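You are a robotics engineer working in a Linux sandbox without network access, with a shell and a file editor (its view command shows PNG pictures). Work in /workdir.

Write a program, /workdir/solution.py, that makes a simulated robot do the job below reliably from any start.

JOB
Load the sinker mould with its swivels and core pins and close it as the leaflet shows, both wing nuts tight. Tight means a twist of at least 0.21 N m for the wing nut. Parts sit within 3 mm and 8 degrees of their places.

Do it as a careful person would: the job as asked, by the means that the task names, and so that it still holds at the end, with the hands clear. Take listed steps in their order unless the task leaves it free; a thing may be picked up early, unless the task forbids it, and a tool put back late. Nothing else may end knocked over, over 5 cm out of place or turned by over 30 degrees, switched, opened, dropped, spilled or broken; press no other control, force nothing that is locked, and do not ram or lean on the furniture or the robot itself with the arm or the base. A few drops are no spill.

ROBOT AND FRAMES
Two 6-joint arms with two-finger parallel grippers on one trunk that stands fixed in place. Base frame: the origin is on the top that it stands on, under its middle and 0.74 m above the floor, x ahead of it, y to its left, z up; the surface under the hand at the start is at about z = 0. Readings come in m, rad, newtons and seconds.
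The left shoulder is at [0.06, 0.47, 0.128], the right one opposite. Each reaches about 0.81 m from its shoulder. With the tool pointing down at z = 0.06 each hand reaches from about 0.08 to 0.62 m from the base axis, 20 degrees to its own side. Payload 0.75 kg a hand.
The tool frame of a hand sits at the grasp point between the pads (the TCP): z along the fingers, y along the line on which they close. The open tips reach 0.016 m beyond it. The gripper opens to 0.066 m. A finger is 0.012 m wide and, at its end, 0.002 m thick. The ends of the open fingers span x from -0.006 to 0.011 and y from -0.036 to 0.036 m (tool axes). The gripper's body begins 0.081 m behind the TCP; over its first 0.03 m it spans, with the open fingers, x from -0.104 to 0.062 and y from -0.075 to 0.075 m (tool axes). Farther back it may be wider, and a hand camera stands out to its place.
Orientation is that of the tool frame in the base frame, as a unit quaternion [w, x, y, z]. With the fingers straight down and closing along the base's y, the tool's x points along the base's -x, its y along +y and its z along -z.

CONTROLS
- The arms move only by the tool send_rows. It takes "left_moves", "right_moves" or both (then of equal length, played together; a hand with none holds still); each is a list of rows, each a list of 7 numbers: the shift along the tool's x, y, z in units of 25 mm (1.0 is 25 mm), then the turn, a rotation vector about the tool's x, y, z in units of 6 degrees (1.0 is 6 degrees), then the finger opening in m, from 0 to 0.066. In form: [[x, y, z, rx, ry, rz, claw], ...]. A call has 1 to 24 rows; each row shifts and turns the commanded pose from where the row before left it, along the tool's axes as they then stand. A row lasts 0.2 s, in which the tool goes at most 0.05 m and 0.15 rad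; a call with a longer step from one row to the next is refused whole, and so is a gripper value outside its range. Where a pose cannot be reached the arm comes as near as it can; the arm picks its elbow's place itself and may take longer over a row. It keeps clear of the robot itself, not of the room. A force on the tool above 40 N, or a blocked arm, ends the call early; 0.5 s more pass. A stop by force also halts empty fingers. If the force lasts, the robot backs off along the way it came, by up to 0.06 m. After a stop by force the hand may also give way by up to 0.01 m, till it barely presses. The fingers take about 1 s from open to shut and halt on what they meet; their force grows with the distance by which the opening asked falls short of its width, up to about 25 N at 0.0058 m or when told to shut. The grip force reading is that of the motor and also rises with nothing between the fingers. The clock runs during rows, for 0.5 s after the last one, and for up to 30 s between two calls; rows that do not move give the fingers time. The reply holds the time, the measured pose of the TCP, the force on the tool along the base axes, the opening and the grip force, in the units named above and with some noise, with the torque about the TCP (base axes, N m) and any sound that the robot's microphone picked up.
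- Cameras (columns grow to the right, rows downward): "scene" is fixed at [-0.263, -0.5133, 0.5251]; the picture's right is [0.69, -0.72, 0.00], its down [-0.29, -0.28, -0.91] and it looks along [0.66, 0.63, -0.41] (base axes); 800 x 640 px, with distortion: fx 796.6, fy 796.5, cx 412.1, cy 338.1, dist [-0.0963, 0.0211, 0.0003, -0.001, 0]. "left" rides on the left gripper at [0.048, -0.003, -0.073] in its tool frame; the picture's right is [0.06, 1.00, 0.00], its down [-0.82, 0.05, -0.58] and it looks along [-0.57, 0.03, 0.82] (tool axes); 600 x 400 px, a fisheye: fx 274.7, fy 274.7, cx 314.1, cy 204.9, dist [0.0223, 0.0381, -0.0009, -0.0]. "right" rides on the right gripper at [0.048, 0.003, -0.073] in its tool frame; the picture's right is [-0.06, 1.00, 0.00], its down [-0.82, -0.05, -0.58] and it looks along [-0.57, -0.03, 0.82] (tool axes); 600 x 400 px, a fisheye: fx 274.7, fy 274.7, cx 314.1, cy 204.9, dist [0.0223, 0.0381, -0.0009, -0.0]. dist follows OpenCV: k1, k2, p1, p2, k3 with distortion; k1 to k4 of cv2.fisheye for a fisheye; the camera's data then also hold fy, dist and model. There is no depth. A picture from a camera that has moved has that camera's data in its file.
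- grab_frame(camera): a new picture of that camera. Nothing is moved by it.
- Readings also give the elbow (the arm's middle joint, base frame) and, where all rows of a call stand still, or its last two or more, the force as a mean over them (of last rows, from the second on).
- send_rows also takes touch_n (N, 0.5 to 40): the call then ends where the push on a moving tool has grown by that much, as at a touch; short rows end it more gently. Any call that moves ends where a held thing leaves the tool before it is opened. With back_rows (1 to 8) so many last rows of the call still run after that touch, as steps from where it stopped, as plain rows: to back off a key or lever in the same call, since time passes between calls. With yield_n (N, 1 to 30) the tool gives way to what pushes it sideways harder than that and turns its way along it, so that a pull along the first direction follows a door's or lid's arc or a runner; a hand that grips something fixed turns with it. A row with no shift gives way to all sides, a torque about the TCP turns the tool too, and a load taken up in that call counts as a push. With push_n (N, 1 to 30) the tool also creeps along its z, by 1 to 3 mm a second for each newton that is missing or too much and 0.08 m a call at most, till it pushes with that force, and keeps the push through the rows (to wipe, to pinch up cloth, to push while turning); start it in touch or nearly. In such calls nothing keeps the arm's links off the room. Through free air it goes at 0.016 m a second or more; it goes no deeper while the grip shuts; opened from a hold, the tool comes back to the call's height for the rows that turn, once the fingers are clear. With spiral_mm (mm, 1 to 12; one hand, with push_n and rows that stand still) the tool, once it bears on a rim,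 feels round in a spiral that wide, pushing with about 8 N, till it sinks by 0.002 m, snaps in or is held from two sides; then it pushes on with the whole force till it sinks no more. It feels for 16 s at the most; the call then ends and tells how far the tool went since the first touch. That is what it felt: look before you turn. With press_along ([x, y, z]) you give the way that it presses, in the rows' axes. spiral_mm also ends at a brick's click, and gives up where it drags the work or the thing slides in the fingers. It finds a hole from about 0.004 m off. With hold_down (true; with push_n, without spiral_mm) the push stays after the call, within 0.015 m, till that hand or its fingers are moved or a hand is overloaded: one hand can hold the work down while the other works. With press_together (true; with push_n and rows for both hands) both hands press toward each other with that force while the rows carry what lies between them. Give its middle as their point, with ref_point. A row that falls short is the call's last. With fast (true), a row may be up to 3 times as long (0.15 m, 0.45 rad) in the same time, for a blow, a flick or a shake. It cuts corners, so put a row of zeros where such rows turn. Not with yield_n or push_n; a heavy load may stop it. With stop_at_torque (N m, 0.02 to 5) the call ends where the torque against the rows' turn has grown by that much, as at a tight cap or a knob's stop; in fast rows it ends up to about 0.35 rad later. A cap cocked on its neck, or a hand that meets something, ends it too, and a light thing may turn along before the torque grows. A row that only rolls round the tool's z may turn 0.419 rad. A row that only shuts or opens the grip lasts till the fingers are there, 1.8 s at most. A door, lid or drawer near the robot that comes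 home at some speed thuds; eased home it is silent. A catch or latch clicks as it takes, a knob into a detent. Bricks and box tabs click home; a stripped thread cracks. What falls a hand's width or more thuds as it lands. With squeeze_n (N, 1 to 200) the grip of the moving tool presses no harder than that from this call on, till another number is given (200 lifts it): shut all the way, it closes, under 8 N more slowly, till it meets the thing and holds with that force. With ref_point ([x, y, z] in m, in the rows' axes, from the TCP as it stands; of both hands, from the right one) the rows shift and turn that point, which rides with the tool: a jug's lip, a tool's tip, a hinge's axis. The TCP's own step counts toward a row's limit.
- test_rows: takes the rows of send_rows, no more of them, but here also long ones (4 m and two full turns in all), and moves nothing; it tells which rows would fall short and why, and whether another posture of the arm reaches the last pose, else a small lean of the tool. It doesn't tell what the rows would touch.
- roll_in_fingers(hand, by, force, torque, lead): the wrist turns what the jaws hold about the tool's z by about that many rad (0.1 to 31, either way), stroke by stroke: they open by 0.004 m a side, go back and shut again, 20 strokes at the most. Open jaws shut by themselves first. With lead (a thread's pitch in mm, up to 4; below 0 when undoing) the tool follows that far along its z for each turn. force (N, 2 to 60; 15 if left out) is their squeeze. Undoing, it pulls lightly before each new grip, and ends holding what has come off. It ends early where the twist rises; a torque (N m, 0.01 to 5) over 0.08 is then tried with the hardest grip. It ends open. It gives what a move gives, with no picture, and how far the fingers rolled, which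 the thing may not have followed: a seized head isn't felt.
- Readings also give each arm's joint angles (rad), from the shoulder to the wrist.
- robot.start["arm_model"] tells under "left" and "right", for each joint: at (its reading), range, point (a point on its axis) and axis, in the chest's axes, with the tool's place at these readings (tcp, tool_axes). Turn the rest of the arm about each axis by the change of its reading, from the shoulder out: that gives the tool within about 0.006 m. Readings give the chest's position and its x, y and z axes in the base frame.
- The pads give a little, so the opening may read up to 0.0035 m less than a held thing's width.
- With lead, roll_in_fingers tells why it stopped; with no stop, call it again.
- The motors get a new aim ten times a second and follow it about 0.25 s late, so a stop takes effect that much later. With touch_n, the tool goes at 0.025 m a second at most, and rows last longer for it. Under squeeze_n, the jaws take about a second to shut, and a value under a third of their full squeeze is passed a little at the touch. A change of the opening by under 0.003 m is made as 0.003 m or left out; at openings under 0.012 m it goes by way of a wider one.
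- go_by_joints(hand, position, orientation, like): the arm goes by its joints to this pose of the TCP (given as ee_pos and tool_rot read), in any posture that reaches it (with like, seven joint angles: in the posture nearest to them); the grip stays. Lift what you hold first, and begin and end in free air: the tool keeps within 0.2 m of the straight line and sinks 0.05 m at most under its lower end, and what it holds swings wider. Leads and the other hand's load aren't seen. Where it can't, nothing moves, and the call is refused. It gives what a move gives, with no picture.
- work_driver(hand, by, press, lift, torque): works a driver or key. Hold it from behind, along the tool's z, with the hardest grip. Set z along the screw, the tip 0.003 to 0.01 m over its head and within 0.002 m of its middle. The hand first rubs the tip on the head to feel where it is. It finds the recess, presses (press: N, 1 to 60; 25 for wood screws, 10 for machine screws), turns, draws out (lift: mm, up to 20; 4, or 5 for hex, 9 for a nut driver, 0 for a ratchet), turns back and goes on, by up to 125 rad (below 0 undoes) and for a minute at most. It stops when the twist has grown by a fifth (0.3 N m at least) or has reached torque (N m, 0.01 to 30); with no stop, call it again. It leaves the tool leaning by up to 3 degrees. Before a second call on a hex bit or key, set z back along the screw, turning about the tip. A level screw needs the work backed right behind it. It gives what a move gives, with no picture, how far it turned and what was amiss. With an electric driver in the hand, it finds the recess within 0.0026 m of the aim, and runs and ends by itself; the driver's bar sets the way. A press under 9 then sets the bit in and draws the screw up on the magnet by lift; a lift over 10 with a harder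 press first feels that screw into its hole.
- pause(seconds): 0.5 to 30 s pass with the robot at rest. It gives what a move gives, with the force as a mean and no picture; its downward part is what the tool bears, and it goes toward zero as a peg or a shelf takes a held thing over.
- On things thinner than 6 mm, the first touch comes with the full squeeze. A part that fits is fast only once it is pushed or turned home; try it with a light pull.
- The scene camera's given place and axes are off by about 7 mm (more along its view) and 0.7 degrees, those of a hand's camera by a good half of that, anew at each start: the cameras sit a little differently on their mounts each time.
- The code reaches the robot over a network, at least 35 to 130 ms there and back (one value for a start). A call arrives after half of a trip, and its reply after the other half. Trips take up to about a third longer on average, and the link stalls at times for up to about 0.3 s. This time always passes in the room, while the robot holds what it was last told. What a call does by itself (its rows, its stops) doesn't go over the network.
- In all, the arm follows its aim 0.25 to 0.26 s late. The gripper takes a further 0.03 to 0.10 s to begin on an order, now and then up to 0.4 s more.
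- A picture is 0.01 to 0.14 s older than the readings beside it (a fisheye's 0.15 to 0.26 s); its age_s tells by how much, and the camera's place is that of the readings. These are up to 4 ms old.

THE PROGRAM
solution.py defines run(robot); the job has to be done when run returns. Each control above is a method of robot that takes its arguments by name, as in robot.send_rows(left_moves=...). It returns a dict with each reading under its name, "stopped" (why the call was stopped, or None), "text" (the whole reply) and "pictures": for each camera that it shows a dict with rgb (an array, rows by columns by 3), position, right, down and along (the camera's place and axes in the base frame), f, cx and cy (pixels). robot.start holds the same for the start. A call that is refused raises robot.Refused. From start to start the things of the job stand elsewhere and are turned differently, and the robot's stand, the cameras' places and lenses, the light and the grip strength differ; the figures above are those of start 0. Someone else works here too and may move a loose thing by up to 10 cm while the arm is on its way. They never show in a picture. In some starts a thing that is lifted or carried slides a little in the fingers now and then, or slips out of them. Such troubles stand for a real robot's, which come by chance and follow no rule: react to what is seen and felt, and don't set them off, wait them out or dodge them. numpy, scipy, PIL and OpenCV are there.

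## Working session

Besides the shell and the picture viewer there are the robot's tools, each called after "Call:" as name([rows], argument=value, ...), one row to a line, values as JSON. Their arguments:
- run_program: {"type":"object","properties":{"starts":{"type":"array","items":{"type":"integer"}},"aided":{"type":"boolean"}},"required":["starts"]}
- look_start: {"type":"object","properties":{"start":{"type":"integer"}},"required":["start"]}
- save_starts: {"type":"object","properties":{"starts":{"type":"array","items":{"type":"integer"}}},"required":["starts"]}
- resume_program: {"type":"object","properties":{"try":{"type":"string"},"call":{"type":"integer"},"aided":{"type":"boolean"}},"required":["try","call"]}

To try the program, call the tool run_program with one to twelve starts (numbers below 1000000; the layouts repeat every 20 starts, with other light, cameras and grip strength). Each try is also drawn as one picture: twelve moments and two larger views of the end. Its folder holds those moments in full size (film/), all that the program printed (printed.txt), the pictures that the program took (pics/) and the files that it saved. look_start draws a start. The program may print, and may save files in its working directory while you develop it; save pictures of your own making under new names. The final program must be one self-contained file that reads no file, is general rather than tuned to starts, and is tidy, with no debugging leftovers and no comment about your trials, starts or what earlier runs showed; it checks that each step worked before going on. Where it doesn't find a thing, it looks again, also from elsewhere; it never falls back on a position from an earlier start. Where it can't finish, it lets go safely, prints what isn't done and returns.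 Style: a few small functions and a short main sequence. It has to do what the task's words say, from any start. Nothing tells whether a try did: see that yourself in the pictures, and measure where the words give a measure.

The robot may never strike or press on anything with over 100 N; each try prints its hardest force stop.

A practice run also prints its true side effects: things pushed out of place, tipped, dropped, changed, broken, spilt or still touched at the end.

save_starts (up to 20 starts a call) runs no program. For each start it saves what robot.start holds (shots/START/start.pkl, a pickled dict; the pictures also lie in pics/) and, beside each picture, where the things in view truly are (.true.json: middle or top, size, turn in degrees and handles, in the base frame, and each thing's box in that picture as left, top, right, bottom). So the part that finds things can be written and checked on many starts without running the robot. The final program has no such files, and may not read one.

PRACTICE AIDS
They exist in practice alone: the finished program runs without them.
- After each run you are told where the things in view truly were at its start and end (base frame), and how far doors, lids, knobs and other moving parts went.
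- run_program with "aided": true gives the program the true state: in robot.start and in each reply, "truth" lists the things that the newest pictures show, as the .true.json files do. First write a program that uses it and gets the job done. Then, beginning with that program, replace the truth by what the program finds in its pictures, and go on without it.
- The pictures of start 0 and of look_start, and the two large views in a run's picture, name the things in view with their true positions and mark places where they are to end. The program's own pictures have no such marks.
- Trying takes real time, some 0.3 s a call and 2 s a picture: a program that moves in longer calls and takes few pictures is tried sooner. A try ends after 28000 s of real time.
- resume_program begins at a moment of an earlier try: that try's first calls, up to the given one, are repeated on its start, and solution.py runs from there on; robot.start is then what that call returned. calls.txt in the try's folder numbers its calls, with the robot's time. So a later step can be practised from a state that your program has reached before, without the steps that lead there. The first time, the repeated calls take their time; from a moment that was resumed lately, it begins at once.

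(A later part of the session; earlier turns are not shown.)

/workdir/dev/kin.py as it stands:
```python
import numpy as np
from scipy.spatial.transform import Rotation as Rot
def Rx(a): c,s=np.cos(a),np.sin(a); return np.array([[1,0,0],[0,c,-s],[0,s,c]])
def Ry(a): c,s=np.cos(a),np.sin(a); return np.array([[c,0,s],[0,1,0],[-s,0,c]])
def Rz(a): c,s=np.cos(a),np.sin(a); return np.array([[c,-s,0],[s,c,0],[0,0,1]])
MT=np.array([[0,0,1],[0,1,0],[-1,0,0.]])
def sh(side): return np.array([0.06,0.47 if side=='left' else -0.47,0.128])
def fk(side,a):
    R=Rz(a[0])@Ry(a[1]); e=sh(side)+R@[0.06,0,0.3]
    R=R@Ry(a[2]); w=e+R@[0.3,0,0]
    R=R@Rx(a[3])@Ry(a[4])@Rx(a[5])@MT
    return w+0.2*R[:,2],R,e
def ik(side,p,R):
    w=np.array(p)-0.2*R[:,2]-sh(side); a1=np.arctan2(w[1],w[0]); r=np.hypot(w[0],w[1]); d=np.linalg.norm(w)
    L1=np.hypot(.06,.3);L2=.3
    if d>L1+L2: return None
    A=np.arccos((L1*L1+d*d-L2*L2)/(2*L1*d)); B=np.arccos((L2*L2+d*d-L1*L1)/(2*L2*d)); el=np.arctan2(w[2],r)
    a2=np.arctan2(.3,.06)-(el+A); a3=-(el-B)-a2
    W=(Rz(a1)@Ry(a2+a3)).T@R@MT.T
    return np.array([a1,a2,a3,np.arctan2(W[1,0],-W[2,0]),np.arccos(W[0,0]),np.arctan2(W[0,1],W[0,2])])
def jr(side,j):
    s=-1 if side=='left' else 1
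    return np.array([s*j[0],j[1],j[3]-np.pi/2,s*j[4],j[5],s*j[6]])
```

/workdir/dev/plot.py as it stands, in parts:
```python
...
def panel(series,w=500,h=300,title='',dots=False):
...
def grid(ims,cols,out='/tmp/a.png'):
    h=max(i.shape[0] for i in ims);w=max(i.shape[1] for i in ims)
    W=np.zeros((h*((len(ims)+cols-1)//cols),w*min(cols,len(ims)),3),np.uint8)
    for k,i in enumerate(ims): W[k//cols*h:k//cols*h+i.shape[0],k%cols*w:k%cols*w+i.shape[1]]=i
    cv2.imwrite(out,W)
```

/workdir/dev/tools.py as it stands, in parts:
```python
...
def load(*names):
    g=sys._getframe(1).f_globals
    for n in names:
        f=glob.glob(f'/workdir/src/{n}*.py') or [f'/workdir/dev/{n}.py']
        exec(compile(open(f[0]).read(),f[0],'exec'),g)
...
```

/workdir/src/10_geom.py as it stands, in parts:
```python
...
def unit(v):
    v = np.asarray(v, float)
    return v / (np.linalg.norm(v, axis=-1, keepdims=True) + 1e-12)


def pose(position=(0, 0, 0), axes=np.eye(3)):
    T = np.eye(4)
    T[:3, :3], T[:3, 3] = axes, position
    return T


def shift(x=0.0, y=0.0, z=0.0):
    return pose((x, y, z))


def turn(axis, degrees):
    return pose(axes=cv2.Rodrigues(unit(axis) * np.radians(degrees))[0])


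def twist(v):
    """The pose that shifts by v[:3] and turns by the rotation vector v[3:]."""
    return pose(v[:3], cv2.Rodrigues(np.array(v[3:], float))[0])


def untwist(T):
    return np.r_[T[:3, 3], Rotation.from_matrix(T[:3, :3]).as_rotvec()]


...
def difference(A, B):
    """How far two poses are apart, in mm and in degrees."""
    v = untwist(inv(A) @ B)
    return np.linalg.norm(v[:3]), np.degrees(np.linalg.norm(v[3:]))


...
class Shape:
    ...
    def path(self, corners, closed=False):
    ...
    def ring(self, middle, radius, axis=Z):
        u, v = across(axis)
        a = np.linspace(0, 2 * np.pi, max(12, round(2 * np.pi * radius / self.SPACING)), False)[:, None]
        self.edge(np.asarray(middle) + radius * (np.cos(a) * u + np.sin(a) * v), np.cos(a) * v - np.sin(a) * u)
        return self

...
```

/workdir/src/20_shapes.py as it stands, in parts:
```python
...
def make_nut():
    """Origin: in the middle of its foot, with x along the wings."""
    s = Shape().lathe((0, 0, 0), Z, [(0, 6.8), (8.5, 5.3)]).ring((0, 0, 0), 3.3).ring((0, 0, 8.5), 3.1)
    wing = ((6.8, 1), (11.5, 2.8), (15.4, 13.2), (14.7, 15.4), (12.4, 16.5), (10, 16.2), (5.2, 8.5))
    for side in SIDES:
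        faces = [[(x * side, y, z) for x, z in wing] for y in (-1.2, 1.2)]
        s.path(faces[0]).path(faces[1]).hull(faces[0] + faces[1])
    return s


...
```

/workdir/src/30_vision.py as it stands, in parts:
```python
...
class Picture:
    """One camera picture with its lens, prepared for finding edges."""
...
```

View /tmp/a.png

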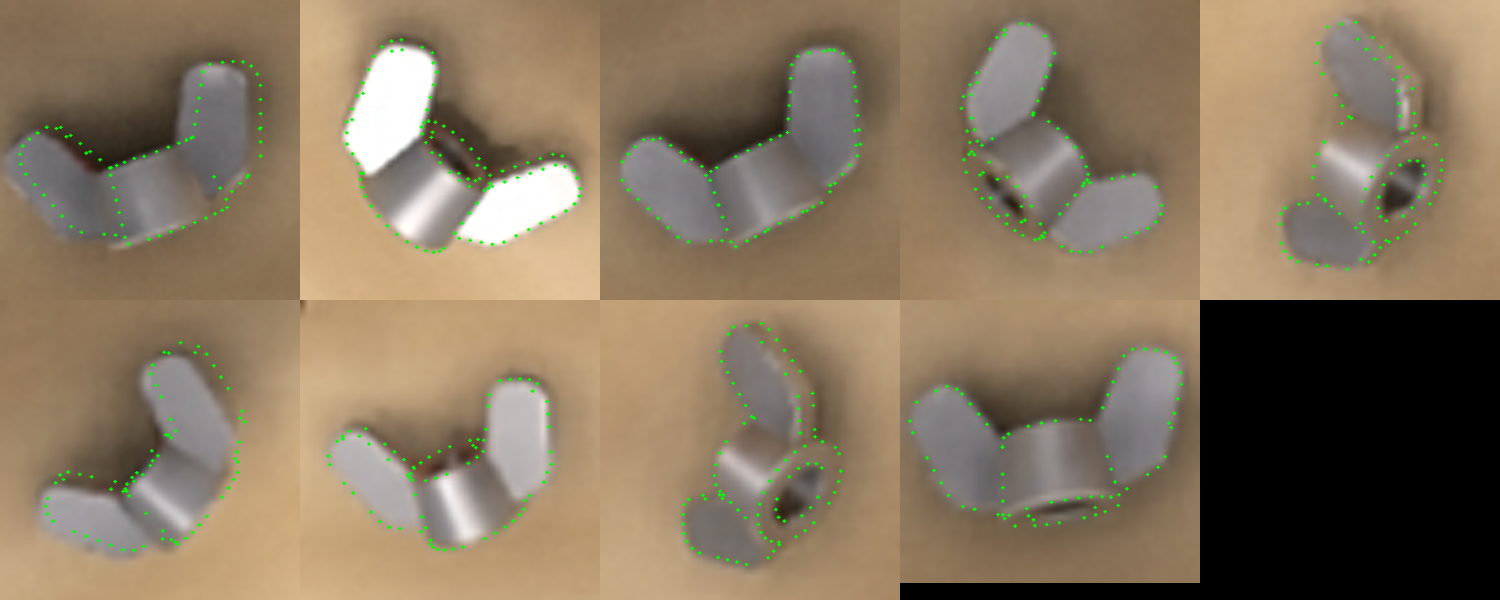

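```bash
cd /workdir && python3 - <<'E'
p='/workdir/src/20_shapes.py'; s=open(p).read()
s=s.replace("[(0, 6.8), (8.5, 5.3)]).ring((0, 0, 0), 3.3).ring((0, 0, 8.5), 3.1)","[(0, 6.7), (9, 5.3)]).ring((0, 0, 0), 3.5).ring((0, 0, 9), 3.1)")
s=s.replace("((6.8, 1), (11.5, 2.8), (15.4, 13.2), (14.7, 15.4), (12.4, 16.5), (10, 16.2), (5.2, 8.5))","((6.7, 1.1), (11.8, 3.4), (15.3, 13.1), (14.6, 15.4), (12.4, 16.5), (9.8, 16.5), (5.2, 8.8))")
open(p,'w').write(s)
E
cat > src/40_kinematics.py <<'E'


# ---------------------------------------------------------------- kinematics
# Joints: waist, shoulder, elbow, forearm roll, wrist pitch, wrist roll. Poses are taken from the shoulder.

UPPER_ARM, FOREARM, HAND = np.array([60.0, 0, 300]), 300.0, 200.0
TOOL_AXES = np.array([[0.0, 0, 1], [0, 1, 0], [-1, 0, 0]])
LIMITS = np.array([(-3.0, 3.0), (-0.45, 1.19), (-1.18, 1.45), (-2.3, 2.3), (0.25, 2.15), (-3.0, 3.0)])


def rotations(axis, angles):
    return Rotation.from_rotvec(np.reshape(angles, (-1, 1)) * axis).as_matrix().reshape(np.shape(angles) + (3, 3))


def linkage(joints):
    """The elbow, the wrist and the tool's pose for one or many sets of joint angles."""
    q = np.moveaxis(np.asarray(joints, float), -1, 0)
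    R = rotations(Z, q[0]) @ rotations(Y, q[1])
    elbow = R @ UPPER_ARM
    R = R @ rotations(Y, q[2])
    wrist = elbow + FOREARM * R[..., 0]
    R = R @ rotations(X, q[3]) @ rotations(Y, q[4]) @ rotations(X, q[5]) @ TOOL_AXES
    T = np.zeros(R.shape[:-2] + (4, 4))
    T[..., :3, :3], T[..., :3, 3], T[..., 3, 3] = R, wrist + HAND * R[..., 2], 1
    return elbow, wrist, T


def forward(joints):
    return linkage(joints)[2]


def backward(T):
    """Joint angles for one or many tool poses; a pose out of reach gives a straight elbow."""
    wrist = T[..., :3, 3] - HAND * T[..., :3, 2]
    d, upper = np.linalg.norm(wrist, axis=-1), np.linalg.norm(UPPER_ARM)
    waist, rise = np.arctan2(wrist[..., 1], wrist[..., 0]), np.arcsin(wrist[..., 2] / d)
    at_shoulder, at_wrist = (np.arccos(np.clip((a * a + d * d - b * b) / (2 * a * d), -1, 1))
                             for a, b in ((upper, FOREARM), (FOREARM, upper)))
    shoulder, dip = np.arctan2(UPPER_ARM[2], UPPER_ARM[0]) - rise - at_shoulder, at_wrist - rise
    W = np.swapaxes(rotations(Z, waist) @ rotations(Y, dip), -1, -2) @ T[..., :3, :3] @ TOOL_AXES.T
    return np.stack([waist, shoulder, dip - shoulder, np.arctan2(W[..., 1, 0], -W[..., 2, 0]),
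                     np.arccos(np.clip(W[..., 0, 0], -1, 1)), np.arctan2(W[..., 0, 1], W[..., 0, 2])], -1)


def slack(joints):
    """How far, in rad, the joint that is nearest to its limit stays from it."""
    return np.minimum(joints - LIMITS[:, 0], LIMITS[:, 1] - joints).min(-1)


def jacobian(joints):
    """The tool's twist, in its own frame, for each joint's turn."""
    back = inv(forward(joints))
    return np.array([untwist(back @ T) for T in forward(joints + 1e-5 * np.eye(6))]).T / 1e-5


def moments(joints, load):
    """What gravity does to each joint (N m), with a load in N at the fingers."""
    elbow, wrist, T = linkage(joints)
    tool, outward = T[:3, 3], np.array([np.cos(joints[0]), np.sin(joints[0]), 0])
    masses = ((elbow / 2, 7.0), ((elbow + wrist) / 2, 8.0), (wrist + 0.4 * (tool - wrist), 8.0), (tool, load))
    pitch = np.cross(Z, outward)
    along = unit(wrist - elbow)
    axes = (pitch, pitch, along, unit(np.cross(along, T[:3, 2])))
    torques = [sum(np.cross(at - pivot, -weight * Z) @ axis for at, weight in masses[first:])
               for pivot, axis, first in zip((0, elbow, wrist, wrist), axes, (0, 1, 2, 2))]
    return np.r_[0, torques, 0] / 1000
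E
cat > /tmp/t.py <<'E'
import sys; sys.path.insert(0,'/workdir/dev')
from tools import *
load('10','40')
import kin
for st in (0,13,14):
    log,truth=pickle.load(open(f'runs/007_start{st}/log.pkl','rb'))
    for side in ('left','right'):
        sh=np.array((60,470 if side=='left' else -470,128.)); rows=[]
        for s,tag,p,R,r,pic in log:
            if s!=side or tag!='view': continue
            q=r[s+'_tool_rot']; T=pose(1000*np.array(r[s+'_ee_pos'])-sh,Rotation.from_quat(np.roll(q,-1)).as_matrix())
            a=backward(T); c=backward(pose(1000*np.array(p)-sh,R)); j=kin.jr(s,r[s+'_joint angles'])
            rows.append(np.r_[(a-j)*1e3,(a-c)*1e3,moments(a,0),np.abs(forward(a)-T).max()])
        rows=np.array(rows); print(st,side,'\n',rows.mean(0),'\n',rows.std(0))
E
python3 /tmp/t.py
```

```text
0 left 
 [-0.21 -2.12  1.59  0.38 -0.11 -1.02 -0.72 11.27 10.15  0.79  0.96 -1.13  0.    4.87  3.5  -0.01  0.12  0.    0.  ] 
 [0.71 0.79 1.08 1.49 1.11 1.77 4.72 7.14 8.67 3.95 4.09 5.81 0.   1.61 0.14 0.07 0.11 0.   0.  ]
0 right 
 [-0.02 -2.18  2.01 -0.28 -0.41  0.94  0.07 15.97 10.81 -0.61  0.89  0.11  0.    6.74  3.57  0.    0.11  0.    0.  ] 
 [0.7  1.32 1.75 1.06 1.54 1.3  3.07 9.42 8.6  3.98 4.14 5.   0.   1.43 0.16 0.07 0.11 0.   0.  ]
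13 left 
 [-0.03 -2.31  2.05  0.42 -0.46 -1.22  0.37 17.48 10.27  0.    0.29  0.02  0.    6.6   3.55 -0.01  0.07  0.    0.  ] 
 [ 0.76  0.83  1.48  1.1   1.28  1.19  4.97 10.2   8.09  3.62  3.29  6.12  0.    1.07  0.15  0.06  0.11  0.    0.  ]
13 right 
 [-0.07 -2.1   1.62  0.03 -0.25  0.73  6.33 18.46  4.31 -0.83  0.71  6.88  0.    5.01  3.52 -0.    0.08  0.    0.  ] 
 [ 0.73  0.74  1.06  1.21  1.4   1.34 32.52 25.25 28.9   4.55  5.37 31.53  0.    1.85  0.14  0.06  0.11  0.    0.  ]
14 left 
 [-0.05 -2.27  1.84  0.23 -0.37 -1.11 -0.44 15.82 10.08  0.21  0.02 -0.21  0.    5.69  3.55 -0.02  0.12  0.    0.  ] 
 [0.84 0.86 1.32 1.04 1.28 1.13 3.12 9.4  8.05 3.02 3.09 6.27 0.   1.54 0.12 0.06 0.1  0.   0.  ]
14 right 
 [ 0.33 -2.04  1.77 -0.69 -0.48  0.73 -0.08 15.5  10.8  -0.76 -0.11 -0.04  0.    6.16  3.51  0.02  0.06  0.    0.  ] 
 [0.74 0.81 1.33 1.32 1.11 1.74 4.27 9.22 9.87 2.93 3.77 7.   0.   1.31 0.13 0.07 0.11 0.   0.  ]
```

```bash
cd /workdir && cat > /tmp/t.py <<'E'
import sys; sys.path.insert(0,'/workdir/dev')
from tools import *
load('10','40')
import kin
from scipy.optimize import least_squares
for side in ('left','right'):
  D=[]
  for st in (0,13,14):
    log,truth=pickle.load(open(f'runs/007_start{st}/log.pkl','rb'))
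    for s,tag,p,R,r,pic in log:
        if s!=side or tag!='view': continue
        q=r[s+'_tool_rot']; T=pose(1000*np.array(r[s+'_ee_pos']),Rotation.from_quat(np.roll(q,-1)).as_matrix())
        D.append((kin.jr(s,r[s+'_joint angles']),T,Picture(pic).told))
  J=np.array([d[0] for d in D]); TT=np.array([d[1] for d in D])
  def res(x):
    global UPPER_ARM,FOREARM,HAND
    UPPER_ARM=np.array([x[3],0,300]); HAND=x[4]
    F=forward(J)
    return (F[:,:3,3]+x[:3]+F[:,:3,0]*x[5]+F[:,:3,1]*x[6]-TT[:,:3,3]).ravel()
  r=least_squares(res,[60,470 if side=='left' else -470,128,60,200,0,0]); print(r.x,r.fun.std())
  M=np.array([untwist(inv(T)@C) for _,T,C in D]); print(np.round(M.mean(0),4).tolist(),M.std(0)*[1,1,1,1e3,1e3,1e3])
  print(np.array([untwist(inv(F)@T) for F,T in zip(forward(J),TT)]).mean(0)[3:]*1e3)
for st in range(0,20,3):
  s=pickle.load(open(f'shots/{st}/start.pkl','rb'))
  for side in ('left','right'):
    T=pose(1000*np.array(s[side+'_ee_pos']),Rotation.from_quat(np.roll(s[side+'_tool_rot'],-1)).as_matrix())
    print(st,side,np.round(untwist(inv(T)@Picture(s['pictures'][side]).told),3).tolist())
E
python3 /tmp/t.py
```

```text
Traceback (most recent call last):
  File "/tmp/t.py", line 13, in <module>
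    D.append((kin.jr(s,r[s+'_joint angles']),T,Picture(pic).told))
                                               ^^^^^^^
NameError: name 'Picture' is not defined
```

```bash
cd /workdir && sed -i "s/load('10','40')/load('10','30','40')/" /tmp/t.py && python3 /tmp/t.py
```

```text
[ 60.04 469.98 128.01  59.52 199.69  -0.05  -0.01] 0.3092775739573102
[47.8216, -2.9235, -73.5129, -0.4901, -0.4613, 1.4605] [0.7  0.78 0.29 1.14 0.94 1.01]
[-0.02 -0.85 -0.89]
[  60.01 -470.03  128.05   59.6   199.77   -0.05    0.03] 0.3018208570637474
[47.6491, 2.8594, -73.9304, -0.4695, -0.498, 1.5752] [0.38 0.29 0.29 1.01 1.06 1.06]
[-0.05 -0.79  0.66]
0 left [47.472, -3.661, -73.408, -0.491, -0.462, 1.459]
0 right [47.668, 3.0, -73.905, -0.47, -0.497, 1.573]
3 left [47.217, -3.856, -73.626, -0.491, -0.462, 1.462]
3 right [47.814, 3.088, -74.094, -0.47, -0.497, 1.576]
6 left [48.416, -2.756, -73.688, -0.491, -0.463, 1.46]
6 right [47.568, 2.636, -74.076, -0.469, -0.499, 1.577]
9 left [47.714, -3.962, -73.421, -0.49, -0.462, 1.459]
9 right [47.87, 3.141, -74.093, -0.469, -0.498, 1.576]
12 left [47.21, -3.65, -73.621, -0.488, -0.461, 1.46]
12 right [47.719, 3.244, -74.107, -0.469, -0.496, 1.575]
15 left [47.725, -1.807, -73.576, -0.489, -0.462, 1.46]
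15 right [47.921, 2.497, -73.883, -0.469, -0.498, 1.573]
18 left [47.771, -3.853, -73.792, -0.49, -0.46, 1.458]
18 right [47.66, 2.997, -73.804, -0.47, -0.498, 1.571]
```

```bash
cd /workdir && sed -i 's/np.array(\[60.0, 0, 300\]), 300.0, 200.0/np.array([59.55, 0, 300]), 300.0, 199.75/' src/40_kinematics.py && cat > src/50_arm.py <<'E'


# ----------------------------------------------------------------------- arm

MOUNTS = {"left": twist((47.8, -2.9, -73.5, -0.4901, -0.4613, 1.4605)),
          "right": twist((47.7, 2.9, -73.9, -0.4695, -0.4980, 1.5752))}
OPEN = 66.0
SAG = np.array([0, 2.7, 2.6, 10, 10, 0]) / 1000         # rad that a joint gives to one N m
FRICTION = np.array([4, 12, 10, 4, 4, 6]) / 1000        # rad by which a joint trails its aim


class Trouble(Exception):
    """A step did not work out as planned."""


class Arm:
    """Drives one arm in the board's frame, making up for its joints' sag, friction and offsets."""

    def __init__(self, robot, side):
        self.robot, self.side = robot, side
        start = robot.start
        self.shoulder = shift(*1000 * np.add(start["chest position"], start["arm_model"][side]["point"][1]))
        self.mount = MOUNTS[side]
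        self.stand = shift(x=-360) @ self.shoulder
        self.offsets = np.zeros(6)
        self.leads = np.array([FRICTION, -FRICTION])
        self.load, self.asked, self.squeeze = 0.0, OPEN, 200
        self.aim = None
        self.read(start)

    def read(self, reply):
        axes = Rotation.from_quat(np.roll(reply[self.side + "_tool_rot"], -1)).as_matrix()
        self.reading = backward(inv(self.shoulder) @ pose(1000 * np.array(reply[self.side + "_ee_pos"]), axes))
        self.opening = 1000 * reply[self.side + "_opening"]
        self.force = np.array(reply[self.side + "_ft_force"])
        self.torque = np.array(reply[self.side + "_wrist_torque"])
        self.reply = reply

    @property
    def joints(self):
        return self.reading + self.offsets

    @property
    def tool(self):
        return self.stand @ forward(self.joints)

    def joints_for(self, tool):
        return backward(inv(self.stand) @ tool)

    def aim_for(self, joints, heading=np.zeros(6)):
        """The joint aims that bring the arm to joints, each moving up (1), down (-1) or not at all (0)."""
        lead = self.leads.mean(0) + heading * (self.leads[0] - self.leads[1]) / 2
        return joints - self.offsets - SAG * moments(joints, self.load) + lead

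    def take_over(self):
        """Sets the motors' aim afresh, to where the arm is."""
        self.aim = self.aim_for(self.joints)
        T = self.shoulder @ forward(self.aim)
        self.read(self.robot.go_by_joints(hand=self.side, position=(T[:3, 3] / 1000).tolist(),
                                          orientation=np.roll(Rotation.from_matrix(T[:3, :3]).as_quat(), 1).tolist()))

    def send(self, aims, **options):
        """Plays joint aims, a row for each."""
        poses = forward(np.vstack([self.aim, aims]))
        steps = [untwist(inv(A) @ B) for A, B in zip(poses, poses[1:])]
        rows = [np.r_[s[:3] / 25, np.degrees(s[3:]) / 6, self.asked / 1000].round(6).tolist() for s in steps]
        for first in range(0, len(rows), 24):
            self.read(self.robot.send_rows(**{self.side + "_moves": rows[first:first + 24]}, **options))
            if self.reply["stopped"]:
                self.take_over()
                raise Trouble(f"the {self.side} arm was stopped")
        self.aim = aims[-1]

    def follow(self, path, learn=True):
        """Runs through joint angles, a row for each, and ends with every joint amid its play."""
        steps = np.diff(np.vstack([self.joints, path]), axis=0)
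        headings, heading = [], np.zeros(6)
        for step in steps:
            heading = np.where(np.abs(step) > 3e-4 / len(path), np.sign(step), heading)
            headings.append(heading)
        aims = [self.aim_for(q, h) for q, h in zip(path, headings)]
        before = self.joints
        self.send([self.aim_for(before, headings[0])] + aims + [aims[-1]] * 2 + [self.aim_for(path[-1])])
        if learn:
            miss = path[-1] - self.joints
            for j in np.flatnonzero(heading):
                short = miss[j] * heading[j] > 0
                if short or abs(self.joints[j] - before[j]) > 1e-3:
                    self.leads[int(heading[j] < 0), j] += 0.7 * np.clip(miss[j], -0.006, 0.006)

    def swing(self, joints, pace=1.0):
        """Goes to joints along a straight line in joint space, easing in and out."""
        start = self.joints
        poses = forward(np.linspace(start, joints, 9))
        reach = np.max([difference(A, B) for A, B in zip(poses, poses[1:])], axis=0) * 8
        n = int(np.ceil(1.5 * max(reach[0] / 40, reach[1] / 7.5) / pace)) + 1
        s = np.arange(1, n + 1)[:, None] / n
        self.follow(start + (joints - start) * (3 * s ** 2 - 2 * s ** 3))

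    def glide(self, tool, step=8.0, learn=True):
        """Goes to tool along a straight line, by about step mm a row."""
        start = self.tool
        way = untwist(inv(start) @ tool)
        n = int(np.ceil(max(np.linalg.norm(way[:3]) / step, np.linalg.norm(way[3:]) / 0.1, 1)))
        self.follow(self.joints_for(np.array([start @ twist(way * k / n) for k in range(1, n + 1)])), learn)

    def grip(self, opening, squeeze=None):
        self.asked = float(np.clip(opening, 0, OPEN))
        self.send([self.aim], **({"squeeze_n": squeeze} if squeeze else {}))
E
cat > build.py <<'E'
import sys,glob
parts=sorted(glob.glob('/workdir/src/*.py'))
out=''.join(open(p).read() for p in parts)
for a in sys.argv[1:]:
    out+='\n\n'+(a if '=' in a else open(f'/workdir/dev/{a}.py').read())
open('/workdir/solution.py','w').write(out)
compile(out,'solution.py','exec'); print(len(out.splitlines()),'lines')
E
cat > dev/x1.py <<'E'
import pickle
DOWN=turn(Y,180)
def run(robot):
    log=[]; rng=np.random.default_rng(1)
    for side in ('left','right'):
        a=Arm(robot,side); a.take_over(); s=1 if side=='left' else -1
        f=a.follow
        def follow(path,learn=True):
            b=a.joints; L=a.leads.copy(); f(path,learn); log.append((side,tag,b,path,L,a.joints,a.aim,a.force,a.torque,a.reply['clock']))
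        a.follow=follow
        for i in range(7):
            while 1:
                r=rng.uniform(280,720); az=-s*rng.uniform(15,60); tilt=max(0,(r-560)/3.5)+rng.uniform(0,10)
                T=turn(Z,az)@shift(r,0,rng.uniform(20,40))@turn(Y,-tilt)@DOWN@turn(Z,rng.uniform(-70,70))
                q=backward(T)
                if slack(q)>0 and T[0,3]<370 and T[1,3]*s>(-470 if side=='left' else -560): break
            tag='swing'; a.swing(q); T=a.stand@T
            tag='fix'; a.glide(T); a.glide(T)
            tag='down'; T=shift(z=-25)@T; a.glide(T,5)
            tag='fix'; a.glide(T)
            for k in range(3):
                tag='small'; T=shift(*rng.normal(0,1,3))@T; a.glide(T)
            tag='pause'; b=a.joints; a.read(robot.pause(seconds=5)); log.append((side,tag,b,b[None],a.leads.copy(),a.joints,a.aim,a.force,a.torque,a.reply['clock']))
            tag='up'; a.glide(shift(z=25)@T,5)
        tag='swing'; a.swing(backward(turn(Z,-s*10)@shift(380,0,80)@DOWN))
    pickle.dump(log,open('log.pkl','wb'))
E
python3 build.py x1
```

```text
629 lines
```

Call:
run_program(starts=[1,13,0])

```text
start 1: the program ran to its end; ended at 341 s after 146 calls; force stops 0; side effects: none; picture: runs/008_start1/film.png
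truly, at the start (base frame, m): locating dowel middle [0.445, 0.34, 0.035], turned -90.0 degrees; locating dowel middle [0.445, 0.3, 0.035], turned -90.0 degrees; barrel swivel middle [0.275, 0.265, 0.03], turned -90.0 degrees; barrel swivel middle [0.275, 0.22, 0.03], turned -90.0 degrees; barrel swivel middle [0.275, 0.175, 0.03], turned -90.0 degrees; core pin middle [0.289, -0.155, 0.031], turned -90.0 degrees; core pin middle [0.289, -0.2, 0.031], turned -90.0 degrees; core pin middle [0.289, -0.245, 0.031], turned -90.0 degrees; upper mould half middle [0.37, 0.265, 0.047], turned -90.0 degrees; sprue plate middle [0.455, -0.245, 0.03], turned -90.0 degrees; spacer collar middle [0.391, -0.178, 0.023], turned -46.0 degrees; spacer collar middle [0.486, -0.098, 0.023], turned 16.0 degrees; wing nut middle [0.409, -0.347, 0.023], turned 171.0 degrees; wing nut middle [0.326, -0.355, 0.023], turned -125.0 degrees; lower mould half middle [0.393, 0.01, 0.049], turned -90.0 degrees; mould project board middle [0.36, 0.01, 0.017], turned -90.0 degrees
truly, at the end (base frame, m): locating dowel middle [0.445, 0.34, 0.035], turned -90.0 degrees; locating dowel middle [0.445, 0.3, 0.035], turned -90.0 degrees; barrel swivel middle [0.275, 0.265, 0.03], turned -90.0 degrees; barrel swivel middle [0.275, 0.22, 0.03], turned -90.0 degrees; barrel swivel middle [0.275, 0.175, 0.03], turned -90.0 degrees; core pin middle [0.289, -0.155, 0.031], turned -90.0 degrees; core pin middle [0.289, -0.2, 0.031], turned -90.0 degrees; core pin middle [0.289, -0.245, 0.031], turned -90.0 degrees; upper mould half middle [0.37, 0.265, 0.047], turned -90.0 degrees; sprue plate middle [0.455, -0.245, 0.03], turned -90.0 degrees; spacer collar middle [0.391, -0.178, 0.023], turned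 -46.0 degrees; spacer collar middle [0.486, -0.098, 0.023], turned 16.0 degrees; wing nut middle [0.409, -0.347, 0.023], turned 171.0 degrees; wing nut middle [0.326, -0.355, 0.023], turned -125.0 degrees; blue fishing t-shirt middle [0.405, -0.509, 0.035], its own corners (two of the hem, then the upper outer ends) [[0.41, -0.428, 0.002], [0.428, -0.504, 0.001], [0.307, -0.525, 0.001], [0.478, -0.448, 0.003]], the middle of its top edge [0.352, -0.601, 0.002], 17% lying open; lower mould half middle [0.393, 0.01, 0.049], turned -90.0 degrees

start 13: the program ran to its end; ended at 339 s after 146 calls; force stops 0; side effects: none; picture: runs/008_start13/film.png
truly, at the start (base frame, m): locating dowel middle [0.445, 0.24, 0.035], turned -90.0 degrees; locating dowel middle [0.445, 0.2, 0.035], turned -90.0 degrees; barrel swivel middle [0.275, 0.165, 0.03], turned -90.0 degrees; barrel swivel middle [0.275, 0.12, 0.03], turned -90.0 degrees; barrel swivel middle [0.275, 0.075, 0.03], turned -90.0 degrees; core pin middle [0.289, -0.255, 0.031], turned -90.0 degrees; core pin middle [0.289, -0.3, 0.031], turned -90.0 degrees; core pin middle [0.289, -0.345, 0.031], turned -90.0 degrees; upper mould half middle [0.37, 0.165, 0.047], turned -90.0 degrees; sprue plate middle [0.455, -0.345, 0.03], turned -90.0 degrees; spacer collar middle [0.469, -0.208, 0.023], turned -155.0 degrees; spacer collar middle [0.382, -0.24, 0.023], turned -78.0 degrees; wing nut middle [0.36, -0.406, 0.023], turned -4.0 degrees; wing nut middle [0.312, -0.397, 0.023], turned 101.0 degrees; lower mould half middle [0.393, -0.09, 0.049], turned -90.0 degrees; mould project board middle [0.36, -0.09, 0.017], turned -90.0 degrees
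truly, at the end (base frame, m): locating dowel middle [0.445, 0.24, 0.035], turned -90.0 degrees; locating dowel middle [0.445, 0.2, 0.035], turned -90.0 degrees; barrel swivel middle [0.275, 0.165, 0.03], turned -90.0 degrees; barrel swivel middle [0.275, 0.12, 0.03], turned -90.0 degrees; barrel swivel middle [0.275, 0.075, 0.03], turned -90.0 degrees; core pin middle [0.289, -0.255, 0.031], turned -90.0 degrees; core pin middle [0.289, -0.3, 0.031], turned -90.0 degrees; core pin middle [0.289, -0.345, 0.031], turned -90.0 degrees; upper mould half middle [0.37, 0.165, 0.047], turned -90.0 degrees; sprue plate middle [0.455, -0.345, 0.03], turned -90.0 degrees; spacer collar middle [0.469, -0.208, 0.023], turned -155.0 degrees; spacer collar middle [0.382, -0.24, 0.023], turned -78.0 degrees; wing nut middle [0.36, -0.406, 0.023], turned -4.0 degrees; wing nut middle [0.312, -0.397, 0.023], turned 101.0 degrees; blue fishing t-shirt middle [0.405, -0.609, 0.035], its own corners (two of the hem, then the upper outer ends) [[0.41, -0.528, 0.002], [0.428, -0.604, 0.001], [0.307, -0.625, 0.001], [0.478, -0.548, 0.003]], the middle of its top edge [0.352, -0.701, 0.002], 17% lying open; mould leaflet middle [0.628, -0.131, 0.133], turned -92.0 degrees

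start 0: the program ran to its end; ended at 342 s after 146 calls; force stops 0; side effects: none; picture: runs/008_start0/film.png
truly, at the start (base frame, m): locating dowel middle [0.445, 0.44, 0.035], turned -90.0 degrees; locating dowel middle [0.445, 0.4, 0.035], turned -90.0 degrees; barrel swivel middle [0.275, 0.365, 0.03], turned -90.0 degrees; barrel swivel middle [0.275, 0.32, 0.03], turned -90.0 degrees; barrel swivel middle [0.275, 0.275, 0.03], turned -90.0 degrees; core pin middle [0.289, -0.055, 0.031], turned -90.0 degrees; core pin middle [0.289, -0.1, 0.031], turned -90.0 degrees; core pin middle [0.289, -0.145, 0.031], turned -90.0 degrees; upper mould half middle [0.37, 0.365, 0.047], turned -90.0 degrees; sprue plate middle [0.455, -0.145, 0.03], turned -90.0 degrees; spacer collar middle [0.416, -0.062, 0.023], turned 28.0 degrees; spacer collar middle [0.468, 0.18, 0.023], turned -33.0 degrees; wing nut middle [0.4, -0.227, 0.023], turned -109.0 degrees; wing nut middle [0.351, -0.23, 0.023], turned 161.0 degrees; lower mould half middle [0.393, 0.11, 0.049], turned -90.0 degrees; mould project board middle [0.36, 0.11, 0.017], turned -90.0 degrees
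truly, at the end (base frame, m): locating dowel middle [0.445, 0.44, 0.035], turned -90.0 degrees; locating dowel middle [0.445, 0.4, 0.035], turned -90.0 degrees; barrel swivel middle [0.275, 0.365, 0.03], turned -90.0 degrees; barrel swivel middle [0.275, 0.32, 0.03], turned -90.0 degrees; barrel swivel middle [0.275, 0.275, 0.03], turned -90.0 degrees; core pin middle [0.289, -0.055, 0.031], turned -90.0 degrees; core pin middle [0.289, -0.1, 0.031], turned -90.0 degrees; core pin middle [0.289, -0.145, 0.031], turned -90.0 degrees; upper mould half middle [0.37, 0.365, 0.047], turned -90.0 degrees; sprue plate middle [0.455, -0.145, 0.03], turned -90.0 degrees; spacer collar middle [0.416, -0.062, 0.023], turned 28.0 degrees; spacer collar middle [0.468, 0.18, 0.023], turned -33.0 degrees; wing nut middle [0.4, -0.227, 0.023], turned -109.0 degrees; wing nut middle [0.351, -0.23, 0.023], turned 161.0 degrees; blue fishing t-shirt middle [0.405, -0.409, 0.035], its own corners (two of the hem, then the upper outer ends) [[0.41, -0.328, 0.002], [0.428, -0.404, 0.001], [0.307, -0.425, 0.001], [0.478, -0.348, 0.003]], the middle of its top edge [0.353, -0.501, 0.002], 17% lying open; lower mould half middle [0.393, 0.11, 0.049], turned -90.0 degrees
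```

```bash
cd /workdir && cat > /tmp/t.py <<'E'
import sys; sys.path.insert(0,'/workdir/dev')
from tools import *
load('10','40')
ims=[]; A=[]
for st in (1,13,0):
    log=pickle.load(open(f'runs/008_start{st}/log.pkl','rb'))
    by={}
    for side,tag,b,path,L,q,aim,F,Tq,t in log:
        by.setdefault(tag,[]).append(forward(q)[:3,3]-forward(path[-1])[:3,3])
    print(st,{k:np.sqrt((np.array(v)**2).mean(0)).round(2).tolist() for k,v in by.items()})
    if st==1:
        for side,tag,b,path,L,q,aim,F,Tq,t in log[:34]: print('%6s'%tag,((path[-1]-b)*1e3).clip(-99,99).round(1),((q-path[-1])*1e3).round(1),(forward(q)[:3,3]-forward(path[-1])[:3,3]).round(1),F)
E
python3 /tmp/t.py
```

```text
1 {'swing': [1.2, 1.05, 1.22], 'fix': [0.81, 1.0, 0.99], 'down': [1.07, 0.98, 1.18], 'small': [0.73, 0.79, 1.1], 'pause': [0.36, 0.29, 0.35], 'up': [1.0, 0.93, 1.03]}
 swing [-84.7  99.    5.3   1.8 -99.   99. ] [-1.5 -9.3 11.4 -4.   0.6  1.1] [-2.7  1.5  1.2] [-6.1  8.9 -4.4]
   fix [  1.5   9.3 -11.4   4.   -0.6  -1.1] [-0.1  4.1 -3.5  4.4 -1.1 -1.8] [ 1.3 -0.4 -1. ] [-1.1  2.4 -2. ]
   fix [ 0.1 -4.1  3.5 -4.4  1.1  1.8] [-1.2  4.2 -4.5  0.5  7.   1.4] [-0.6  0.1 -0.8] [-2.5  4.1 -2.5]
  down [  1.2  -2.4  85.   -0.5 -89.2  -1.4] [-0.1 -5.6 10.8 -2.5 -1.2  0.2] [-1.6  1.6 -0.5] [-2.5  6.  -2.1]
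   fix [  0.1   5.6 -10.8   2.5   1.2  -0.2] [-0.3  7.2 -4.2  0.3  0.9 -0.2] [ 0.4 -0.7 -2.4] [ 3.2 -4.7  0.6]
 small [ 0.5 -4.5 -2.3 -0.3  2.9  0.4] [ 0.9 -5.1  2.4 -0.1 -1.9  1. ] [0.2 0.4 1.8] [-2.1  2.7 -1.4]
 small [ 0.1  4.8 -2.1  0.1  1.8 -0.1] [-0.1  4.5 -5.  -1.2  3.1  0.1] [ 0.1 -0.6 -0.8] [ 1.2 -2.2 -0.5]
 small [ 0.2 -0.7 -0.9  1.2 -1.   0. ] [ 0.3  1.7 -1.4  1.5 -0.7  0.3] [ 0.6 -0.2 -0.4] [ 2.5 -3.7  1. ]
 pause [0. 0. 0. 0. 0. 0.] [ 0.2 -2.2  2.4 -1.5 -1.5  0.3] [-0.3  0.1  0.4] [ 1.6 -1.6 -1. ]
    up [ -0.5  -0.6 -82.5  -0.   84.8  -0.6] [-1.4 -4.3  8.2 -1.1 -1.4 -3.2] [-1.6  0.7 -0.3] [-3.7  7.2 -4.3]
 swing [ 99.  -99.   99.    1.1 -99.  -99. ] [ 2.8 -5.9 -2.  -2.6 -1.2  9.9] [0.9 0.2 3. ] [ 0.6 -0.2  0.4]
   fix [-2.8  5.9  2.   2.6  1.2 -9.9] [-0.6  1.3 -3.6  3.5  5.4 -4.8] [0.2 0.4 0.5] [ 0.1 -0.6 -0.6]
   fix [ 0.6 -1.3  3.6 -3.5 -5.4  4.8] [ 0.1 -1.6  4.5  1.6 -3.9 -3.7] [-0.1  0.5 -0.7] [ 1.2  0.  -1. ]
  down [ -0.1  20.3  55.   -1.6 -74.2   3.7] [ 0.1 -2.6 -0.3 -1.1  5.1  1. ] [-0.8  0.4  1.1] [-4.6  4.  -1.4]
   fix [-0.1  2.6  0.3  1.1 -5.1 -1. ] [-0.3  5.8 -1.1 -0.7  0.3  0.5] [ 0.1 -0.4 -2.1] [-1.2 -0.6 -1.4]
 small [-0.  -6.2  2.7  0.7 -1.5 -0.8] [ 0.   2.7 -0.3 -0.1 -4.6  0.7] [ 0.8 -0.6 -1. ] [ 4.8 -3.  -0.3]
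 small [ 3.8  1.2  4.2  0.  -3.2  3.2] [-3.7 -2.7 -1.8  1.6  3.5 -1.6] [-0.9 -0.9  1.6] [-2.2  1.6 -0.2]
 small [ 0.7 -1.5  9.2 -1.5 -6.7 -1.5] [-1.4 -1.5  6.5  4.5 -6.3 -2.1] [-0.3  0.6 -1.3] [ 1.8 -1.  -0.3]
 pause [0. 0. 0. 0. 0. 0.] [ 0.1 -0.5  0.4 -0.   0.1  0.1] [-0.1  0.1  0.1] [ 1.5 -0.6  0. ]
    up [  1.3 -17.6 -65.3  -4.5  84.1   2. ] [-0.8  1.3  3.5 -1.  -2.6  2.1] [-0.6 -0.2 -1.6] [ 2.8 -1.5 -0.9]
 swing [-99.  -99.   99.    1.1 -99.   99. ] [ 0.1 -0.5 -9.4  4.6  9.6 -5.6] [ 1.1 -0.1  2.9] [ 1.3 -0.4  1.3]
   fix [-0.1  0.5  9.4 -4.6 -9.6  5.6] [-0.1 -1.  -1.4 -1.8  6.4  0.6] [-0.8  0.6  0.7] [-1.1  1.  -1.5]
   fix [ 0.1  1.   1.4  1.8 -6.4 -0.6] [ 0.1 -0.4  3.6 -2.5  2.5 -0.6] [-1.2  1.1 -1. ] [-1.4  2.1 -2.8]
  down [ -0.1  26.2  54.    2.5 -85.9   0.6] [-0.   1.5 -3.4  0.2  0.2  5.6] [ 0.5 -0.8  0.5] [ 2.1 -2.3  0.8]
   fix [ 0.  -1.5  3.4 -0.2 -0.2 -5.6] [ 0.  -1.2  0.6  1.3 -3.  -2. ] [ 0.4 -0.2  0.3] [ 0.7 -0.4 -0.5]
 small [ 2.2 -5.6  5.1 -1.6  4.1  4.3] [-2.9  1.8 -4.  -0.1  2.4 -1.5] [-0.5 -1.2  0.5] [ 0.5 -1.9  0. ]
 small [ 3.8  2.6  4.7 -0.  -7.4  2.5] [ 0.6  1.9  2.8  0.2 -0.1  0.6] [-0.3  0.8 -1.5] [ 1.  -1.4 -1.6]
 small [ 0.  -0.5 -0.2 -0.2 -4.   0. ] [ 0.5 -6.2  1.5 -3.4 -4.7  0.4] [-0.1 -0.7  1.8] [ 1.3 -2.2 -0.1]
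 pause [0. 0. 0. 0. 0. 0.] [-1.6  1.2 -1.4  2.6  5.3  0.2] [-0.4  0.5 -0.1] [ 0.   0.5 -0.5]
    up [  1.1 -21.4 -57.2   0.8  82.9  -0.6] [-0.  -0.4  0.8 -0.1 -0.2 -4.3] [-0.1  0.1 -0.1] [ 0.4 -0.2 -1.3]
 swing [ 99.   80.9 -99.    0.4  80.1  99. ] [ 1.  -3.8  3.5  4.7 -4.3 -5.3] [0.9 0.9 0.4] [ 0.  -0.5 -0.5]
   fix [-1.   3.8 -3.5 -4.7  4.3  5.3] [ 1.5  0.   0.1 -1.7 -0.7  2.6] [ 0.3  0.  -0. ] [-1.2  1.6 -0.4]
   fix [-1.5 -0.  -0.1  1.7  0.7 -2.6] [ 1.3 -0.3  0.1 -1.7 -0.5  2.4] [0.2 0.  0.1] [-2.4  3.  -1.9]
  down [ -1.3  24.5  56.9   1.7 -80.8  -2.4] [ 0.3  4.4 -0.3  0.3  3.3  0.8] [-0.2  0.5 -1.5] [ 1.6 -1.  -1.5]
13 {'swing': [1.11, 0.98, 1.69], 'fix': [0.8, 0.73, 1.12], 'down': [0.75, 0.86, 1.06], 'small': [0.73, 0.73, 0.78], 'pause': [0.32, 0.32, 0.33], 'up': [0.63, 0.73, 1.18]}
0 {'swing': [1.36, 0.84, 1.05], 'fix': [0.79, 0.84, 0.87], 'down': [0.71, 0.64, 1.2], 'small': [0.78, 0.67, 0.92], 'pause': [0.19, 0.2, 0.41], 'up': [0.7, 0.82, 1.57]}
```

```bash
cd /workdir && cat > /tmp/t.py <<'E'
import sys; sys.path.insert(0,'/workdir/dev')
from tools import *
load('10','40')
ims=[]
D=[]
for st in (1,13,0):
    log=pickle.load(open(f'runs/008_start{st}/log.pkl','rb'))
    for side,tag,b,path,L,q,aim,F,Tq,t in log:
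        if tag=='pause': continue
        h=np.sign(path[-1]-(path[-2] if len(path)>1 else b)); w=(L[0]-L[1])/2
        D.append((st,side,tag,(aim+h*w-q)*1e3,h,(q-b)*1e3,moments(q,0),(aim-q)*1e3,F,Tq,q))
for j in range(6):
    S=[];
    for big in (1,0):
      for sg in (1,-1):
        d=[x for x in D if x[4][j]==sg and (x[5][j]*sg>15 if big else 1.5<x[5][j]*sg<15)]
        S.append(([x[6][j] if j in(1,2,3,4) else i for i,x in enumerate(d)],[x[3][j] for x in d]))
        print(j,big,sg,len(d),'%.1f %.1f'%(np.mean(S[-1][1]),np.std(S[-1][1])),end=' | ')
    print()
    ims.append(panel(S,dots=True,title=str(j)))
grid(ims,3)
for st in (1,13,0):
  for side in ('left','right'):
    print(st,side,[tuple(np.round([np.mean([x[3][j] for x in D if x[0]==st and x[1]==side and x[4][j]==sg and x[5][j]*sg>2]) for sg in (1,-1)],1).tolist()) for j in range(6)])
# stiffness
Tau=np.array([jacobian(x[10]).T@np.r_[forward(x[10])[:3,:3].T@x[8]/1000,forward(x[10])[:3,:3].T@x[9]] for x in D]); E_=np.array([x[7] for x in D]); M=np.array([x[6] for x in D])
for j in range(6):
    A=np.c_[E_[:,j]/1e3,M[:,j],np.ones(len(D))]; c=np.linalg.lstsq(A,Tau[:,j],rcond=None)[0]; print(j,c,(A@c-Tau[:,j]).std(),Tau[:,j].std())
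E
python3 /tmp/t.py
```

```text
0 1 1 25 4.6 2.2 | 0 1 -1 23 -5.2 2.4 | 0 0 1 70 3.8 1.6 | 0 0 -1 67 -4.5 2.5 | 
1 1 1 52 -5.0 3.8 | 1 1 -1 59 -22.0 5.2 | 1 0 1 94 -5.7 3.3 | 1 0 -1 66 -23.5 5.4 | 
2 1 1 71 -2.0 4.5 | 2 1 -1 67 -18.9 4.8 | 2 0 1 94 -2.8 3.3 | 2 0 -1 83 -16.9 3.9 | 
3 1 1 0 nan nan | 3 1 -1 0 nan nan | 3 0 1 98 0.1 2.3 | 3 0 -1 100 -0.6 1.9 | 
numpy/_core/fromnumeric.py:3860: RuntimeWarning: Mean of empty slice.
  return _methods._mean(a, axis=axis, dtype=dtype,
numpy/_core/_methods.py:144: RuntimeWarning: invalid value encountered in scalar divide
  ret = ret.dtype.type(ret / rcount)
numpy/_core/_methods.py:222: RuntimeWarning: Degrees of freedom <= 0 for slice
  ret = _var(a, axis=axis, dtype=dtype, out=out, ddof=ddof,
numpy/_core/_methods.py:180: RuntimeWarning: invalid value encountered in divide
  arrmean = um.true_divide(arrmean, div, out=arrmean,
numpy/_core/_methods.py:214: RuntimeWarning: invalid value encountered in scalar divide
  ret = ret.dtype.type(ret / rcount)
Traceback (most recent call last):
  File "/tmp/t.py", line 20, in <module>
    ims.append(panel(S,dots=True,title=str(j)))
               ~~~~~^^^^^^^^^^^^^^^^^^^^^^^^^^
  File "/workdir/dev/plot.py", line 6, in panel
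    x0=min(s[0].min() for s in S);x1=max(s[0].max() for s in S);y0=min(s[1].min() for s in S);y1=max(s[1].max() for s in S)+1e-9
  File "/workdir/dev/plot.py", line 6, in <genexpr>
    x0=min(s[0].min() for s in S);x1=max(s[0].max() for s in S);y0=min(s[1].min() for s in S);y1=max(s[1].max() for s in S)+1e-9
           ~~~~~~~~^^
ValueError: zero-size array to reduction operation minimum which has no identity
```

View /tmp/a.png

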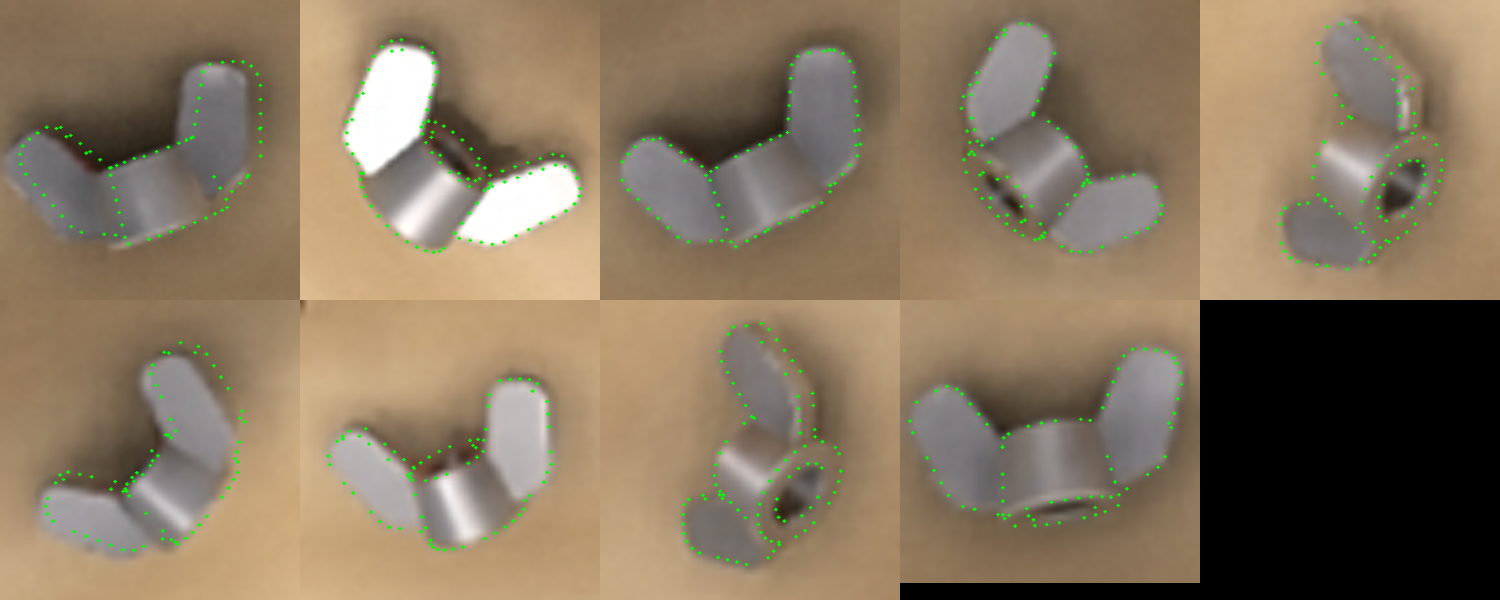

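```bash
cd /workdir && sed -i 's/ims.append(panel(S,dots/ims.append(panel([s for s in S if len(s[0])],dots/' /tmp/t.py && python3 -W ignore /tmp/t.py
```

```text
0 1 1 25 4.6 2.2 | 0 1 -1 23 -5.2 2.4 | 0 0 1 70 3.8 1.6 | 0 0 -1 67 -4.5 2.5 | 
1 1 1 52 -5.0 3.8 | 1 1 -1 59 -22.0 5.2 | 1 0 1 94 -5.7 3.3 | 1 0 -1 66 -23.5 5.4 | 
2 1 1 71 -2.0 4.5 | 2 1 -1 67 -18.9 4.8 | 2 0 1 94 -2.8 3.3 | 2 0 -1 83 -16.9 3.9 | 
3 1 1 0 nan nan | 3 1 -1 0 nan nan | 3 0 1 98 0.1 2.3 | 3 0 -1 100 -0.6 1.9 | 
4 1 1 67 1.1 3.8 | 4 1 -1 68 -2.8 4.2 | 4 0 1 75 -0.4 4.2 | 4 0 -1 102 -2.2 4.2 | 
5 1 1 24 3.8 4.1 | 5 1 -1 24 -4.8 3.1 | 5 0 1 102 1.8 3.1 | 5 0 -1 97 -2.2 3.2 | 
1 left [(4.1, -3.4), (-3.6, -20.8), (-2.0, -16.3), (-1.1, -1.6), (-2.6, -4.6), (5.5, -2.0)]
1 right [(4.1, -5.2), (-6.8, -25.8), (1.2, -15.4), (1.8, 0.9), (-2.4, -3.6), (0.5, -2.6)]
13 left [(3.3, -7.6), (-3.2, -20.8), (-4.9, -18.7), (-0.3, -0.4), (2.2, -1.7), (0.6, -3.7)]
13 right [(4.8, -4.4), (-6.7, -24.7), (-4.3, -20.8), (0.0, 0.4), (3.7, 1.2), (4.3, -2.7)]
0 left [(4.4, -4.6), (-5.4, -21.8), (-1.0, -17.8), (-1.8, -0.0), (1.9, -4.7), (1.0, -0.9)]
0 right [(3.2, -3.5), (-6.6, -23.5), (-4.1, -16.7), (1.5, -0.5), (-2.1, -0.6), (1.0, -4.3)]
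0 [-16.76   0.    -0.02] 0.2193310453747111 0.22238975683421433
1 [ 2.75  0.06 -0.02] 0.4435694208331223 0.4483638057454782
2 [-87.4    1.    -4.31] 1.0867944053682712 1.1481221801364383
3 [-1.86 -3.25 -0.01] 0.11697881501631255 0.11725242110380484
4 [-60.23  -3.08  -0.01] 0.6104222510168003 0.6591395916429889
5 [-2.22  0.   -0.  ] 0.04746949053602472 0.04797798019247741
```

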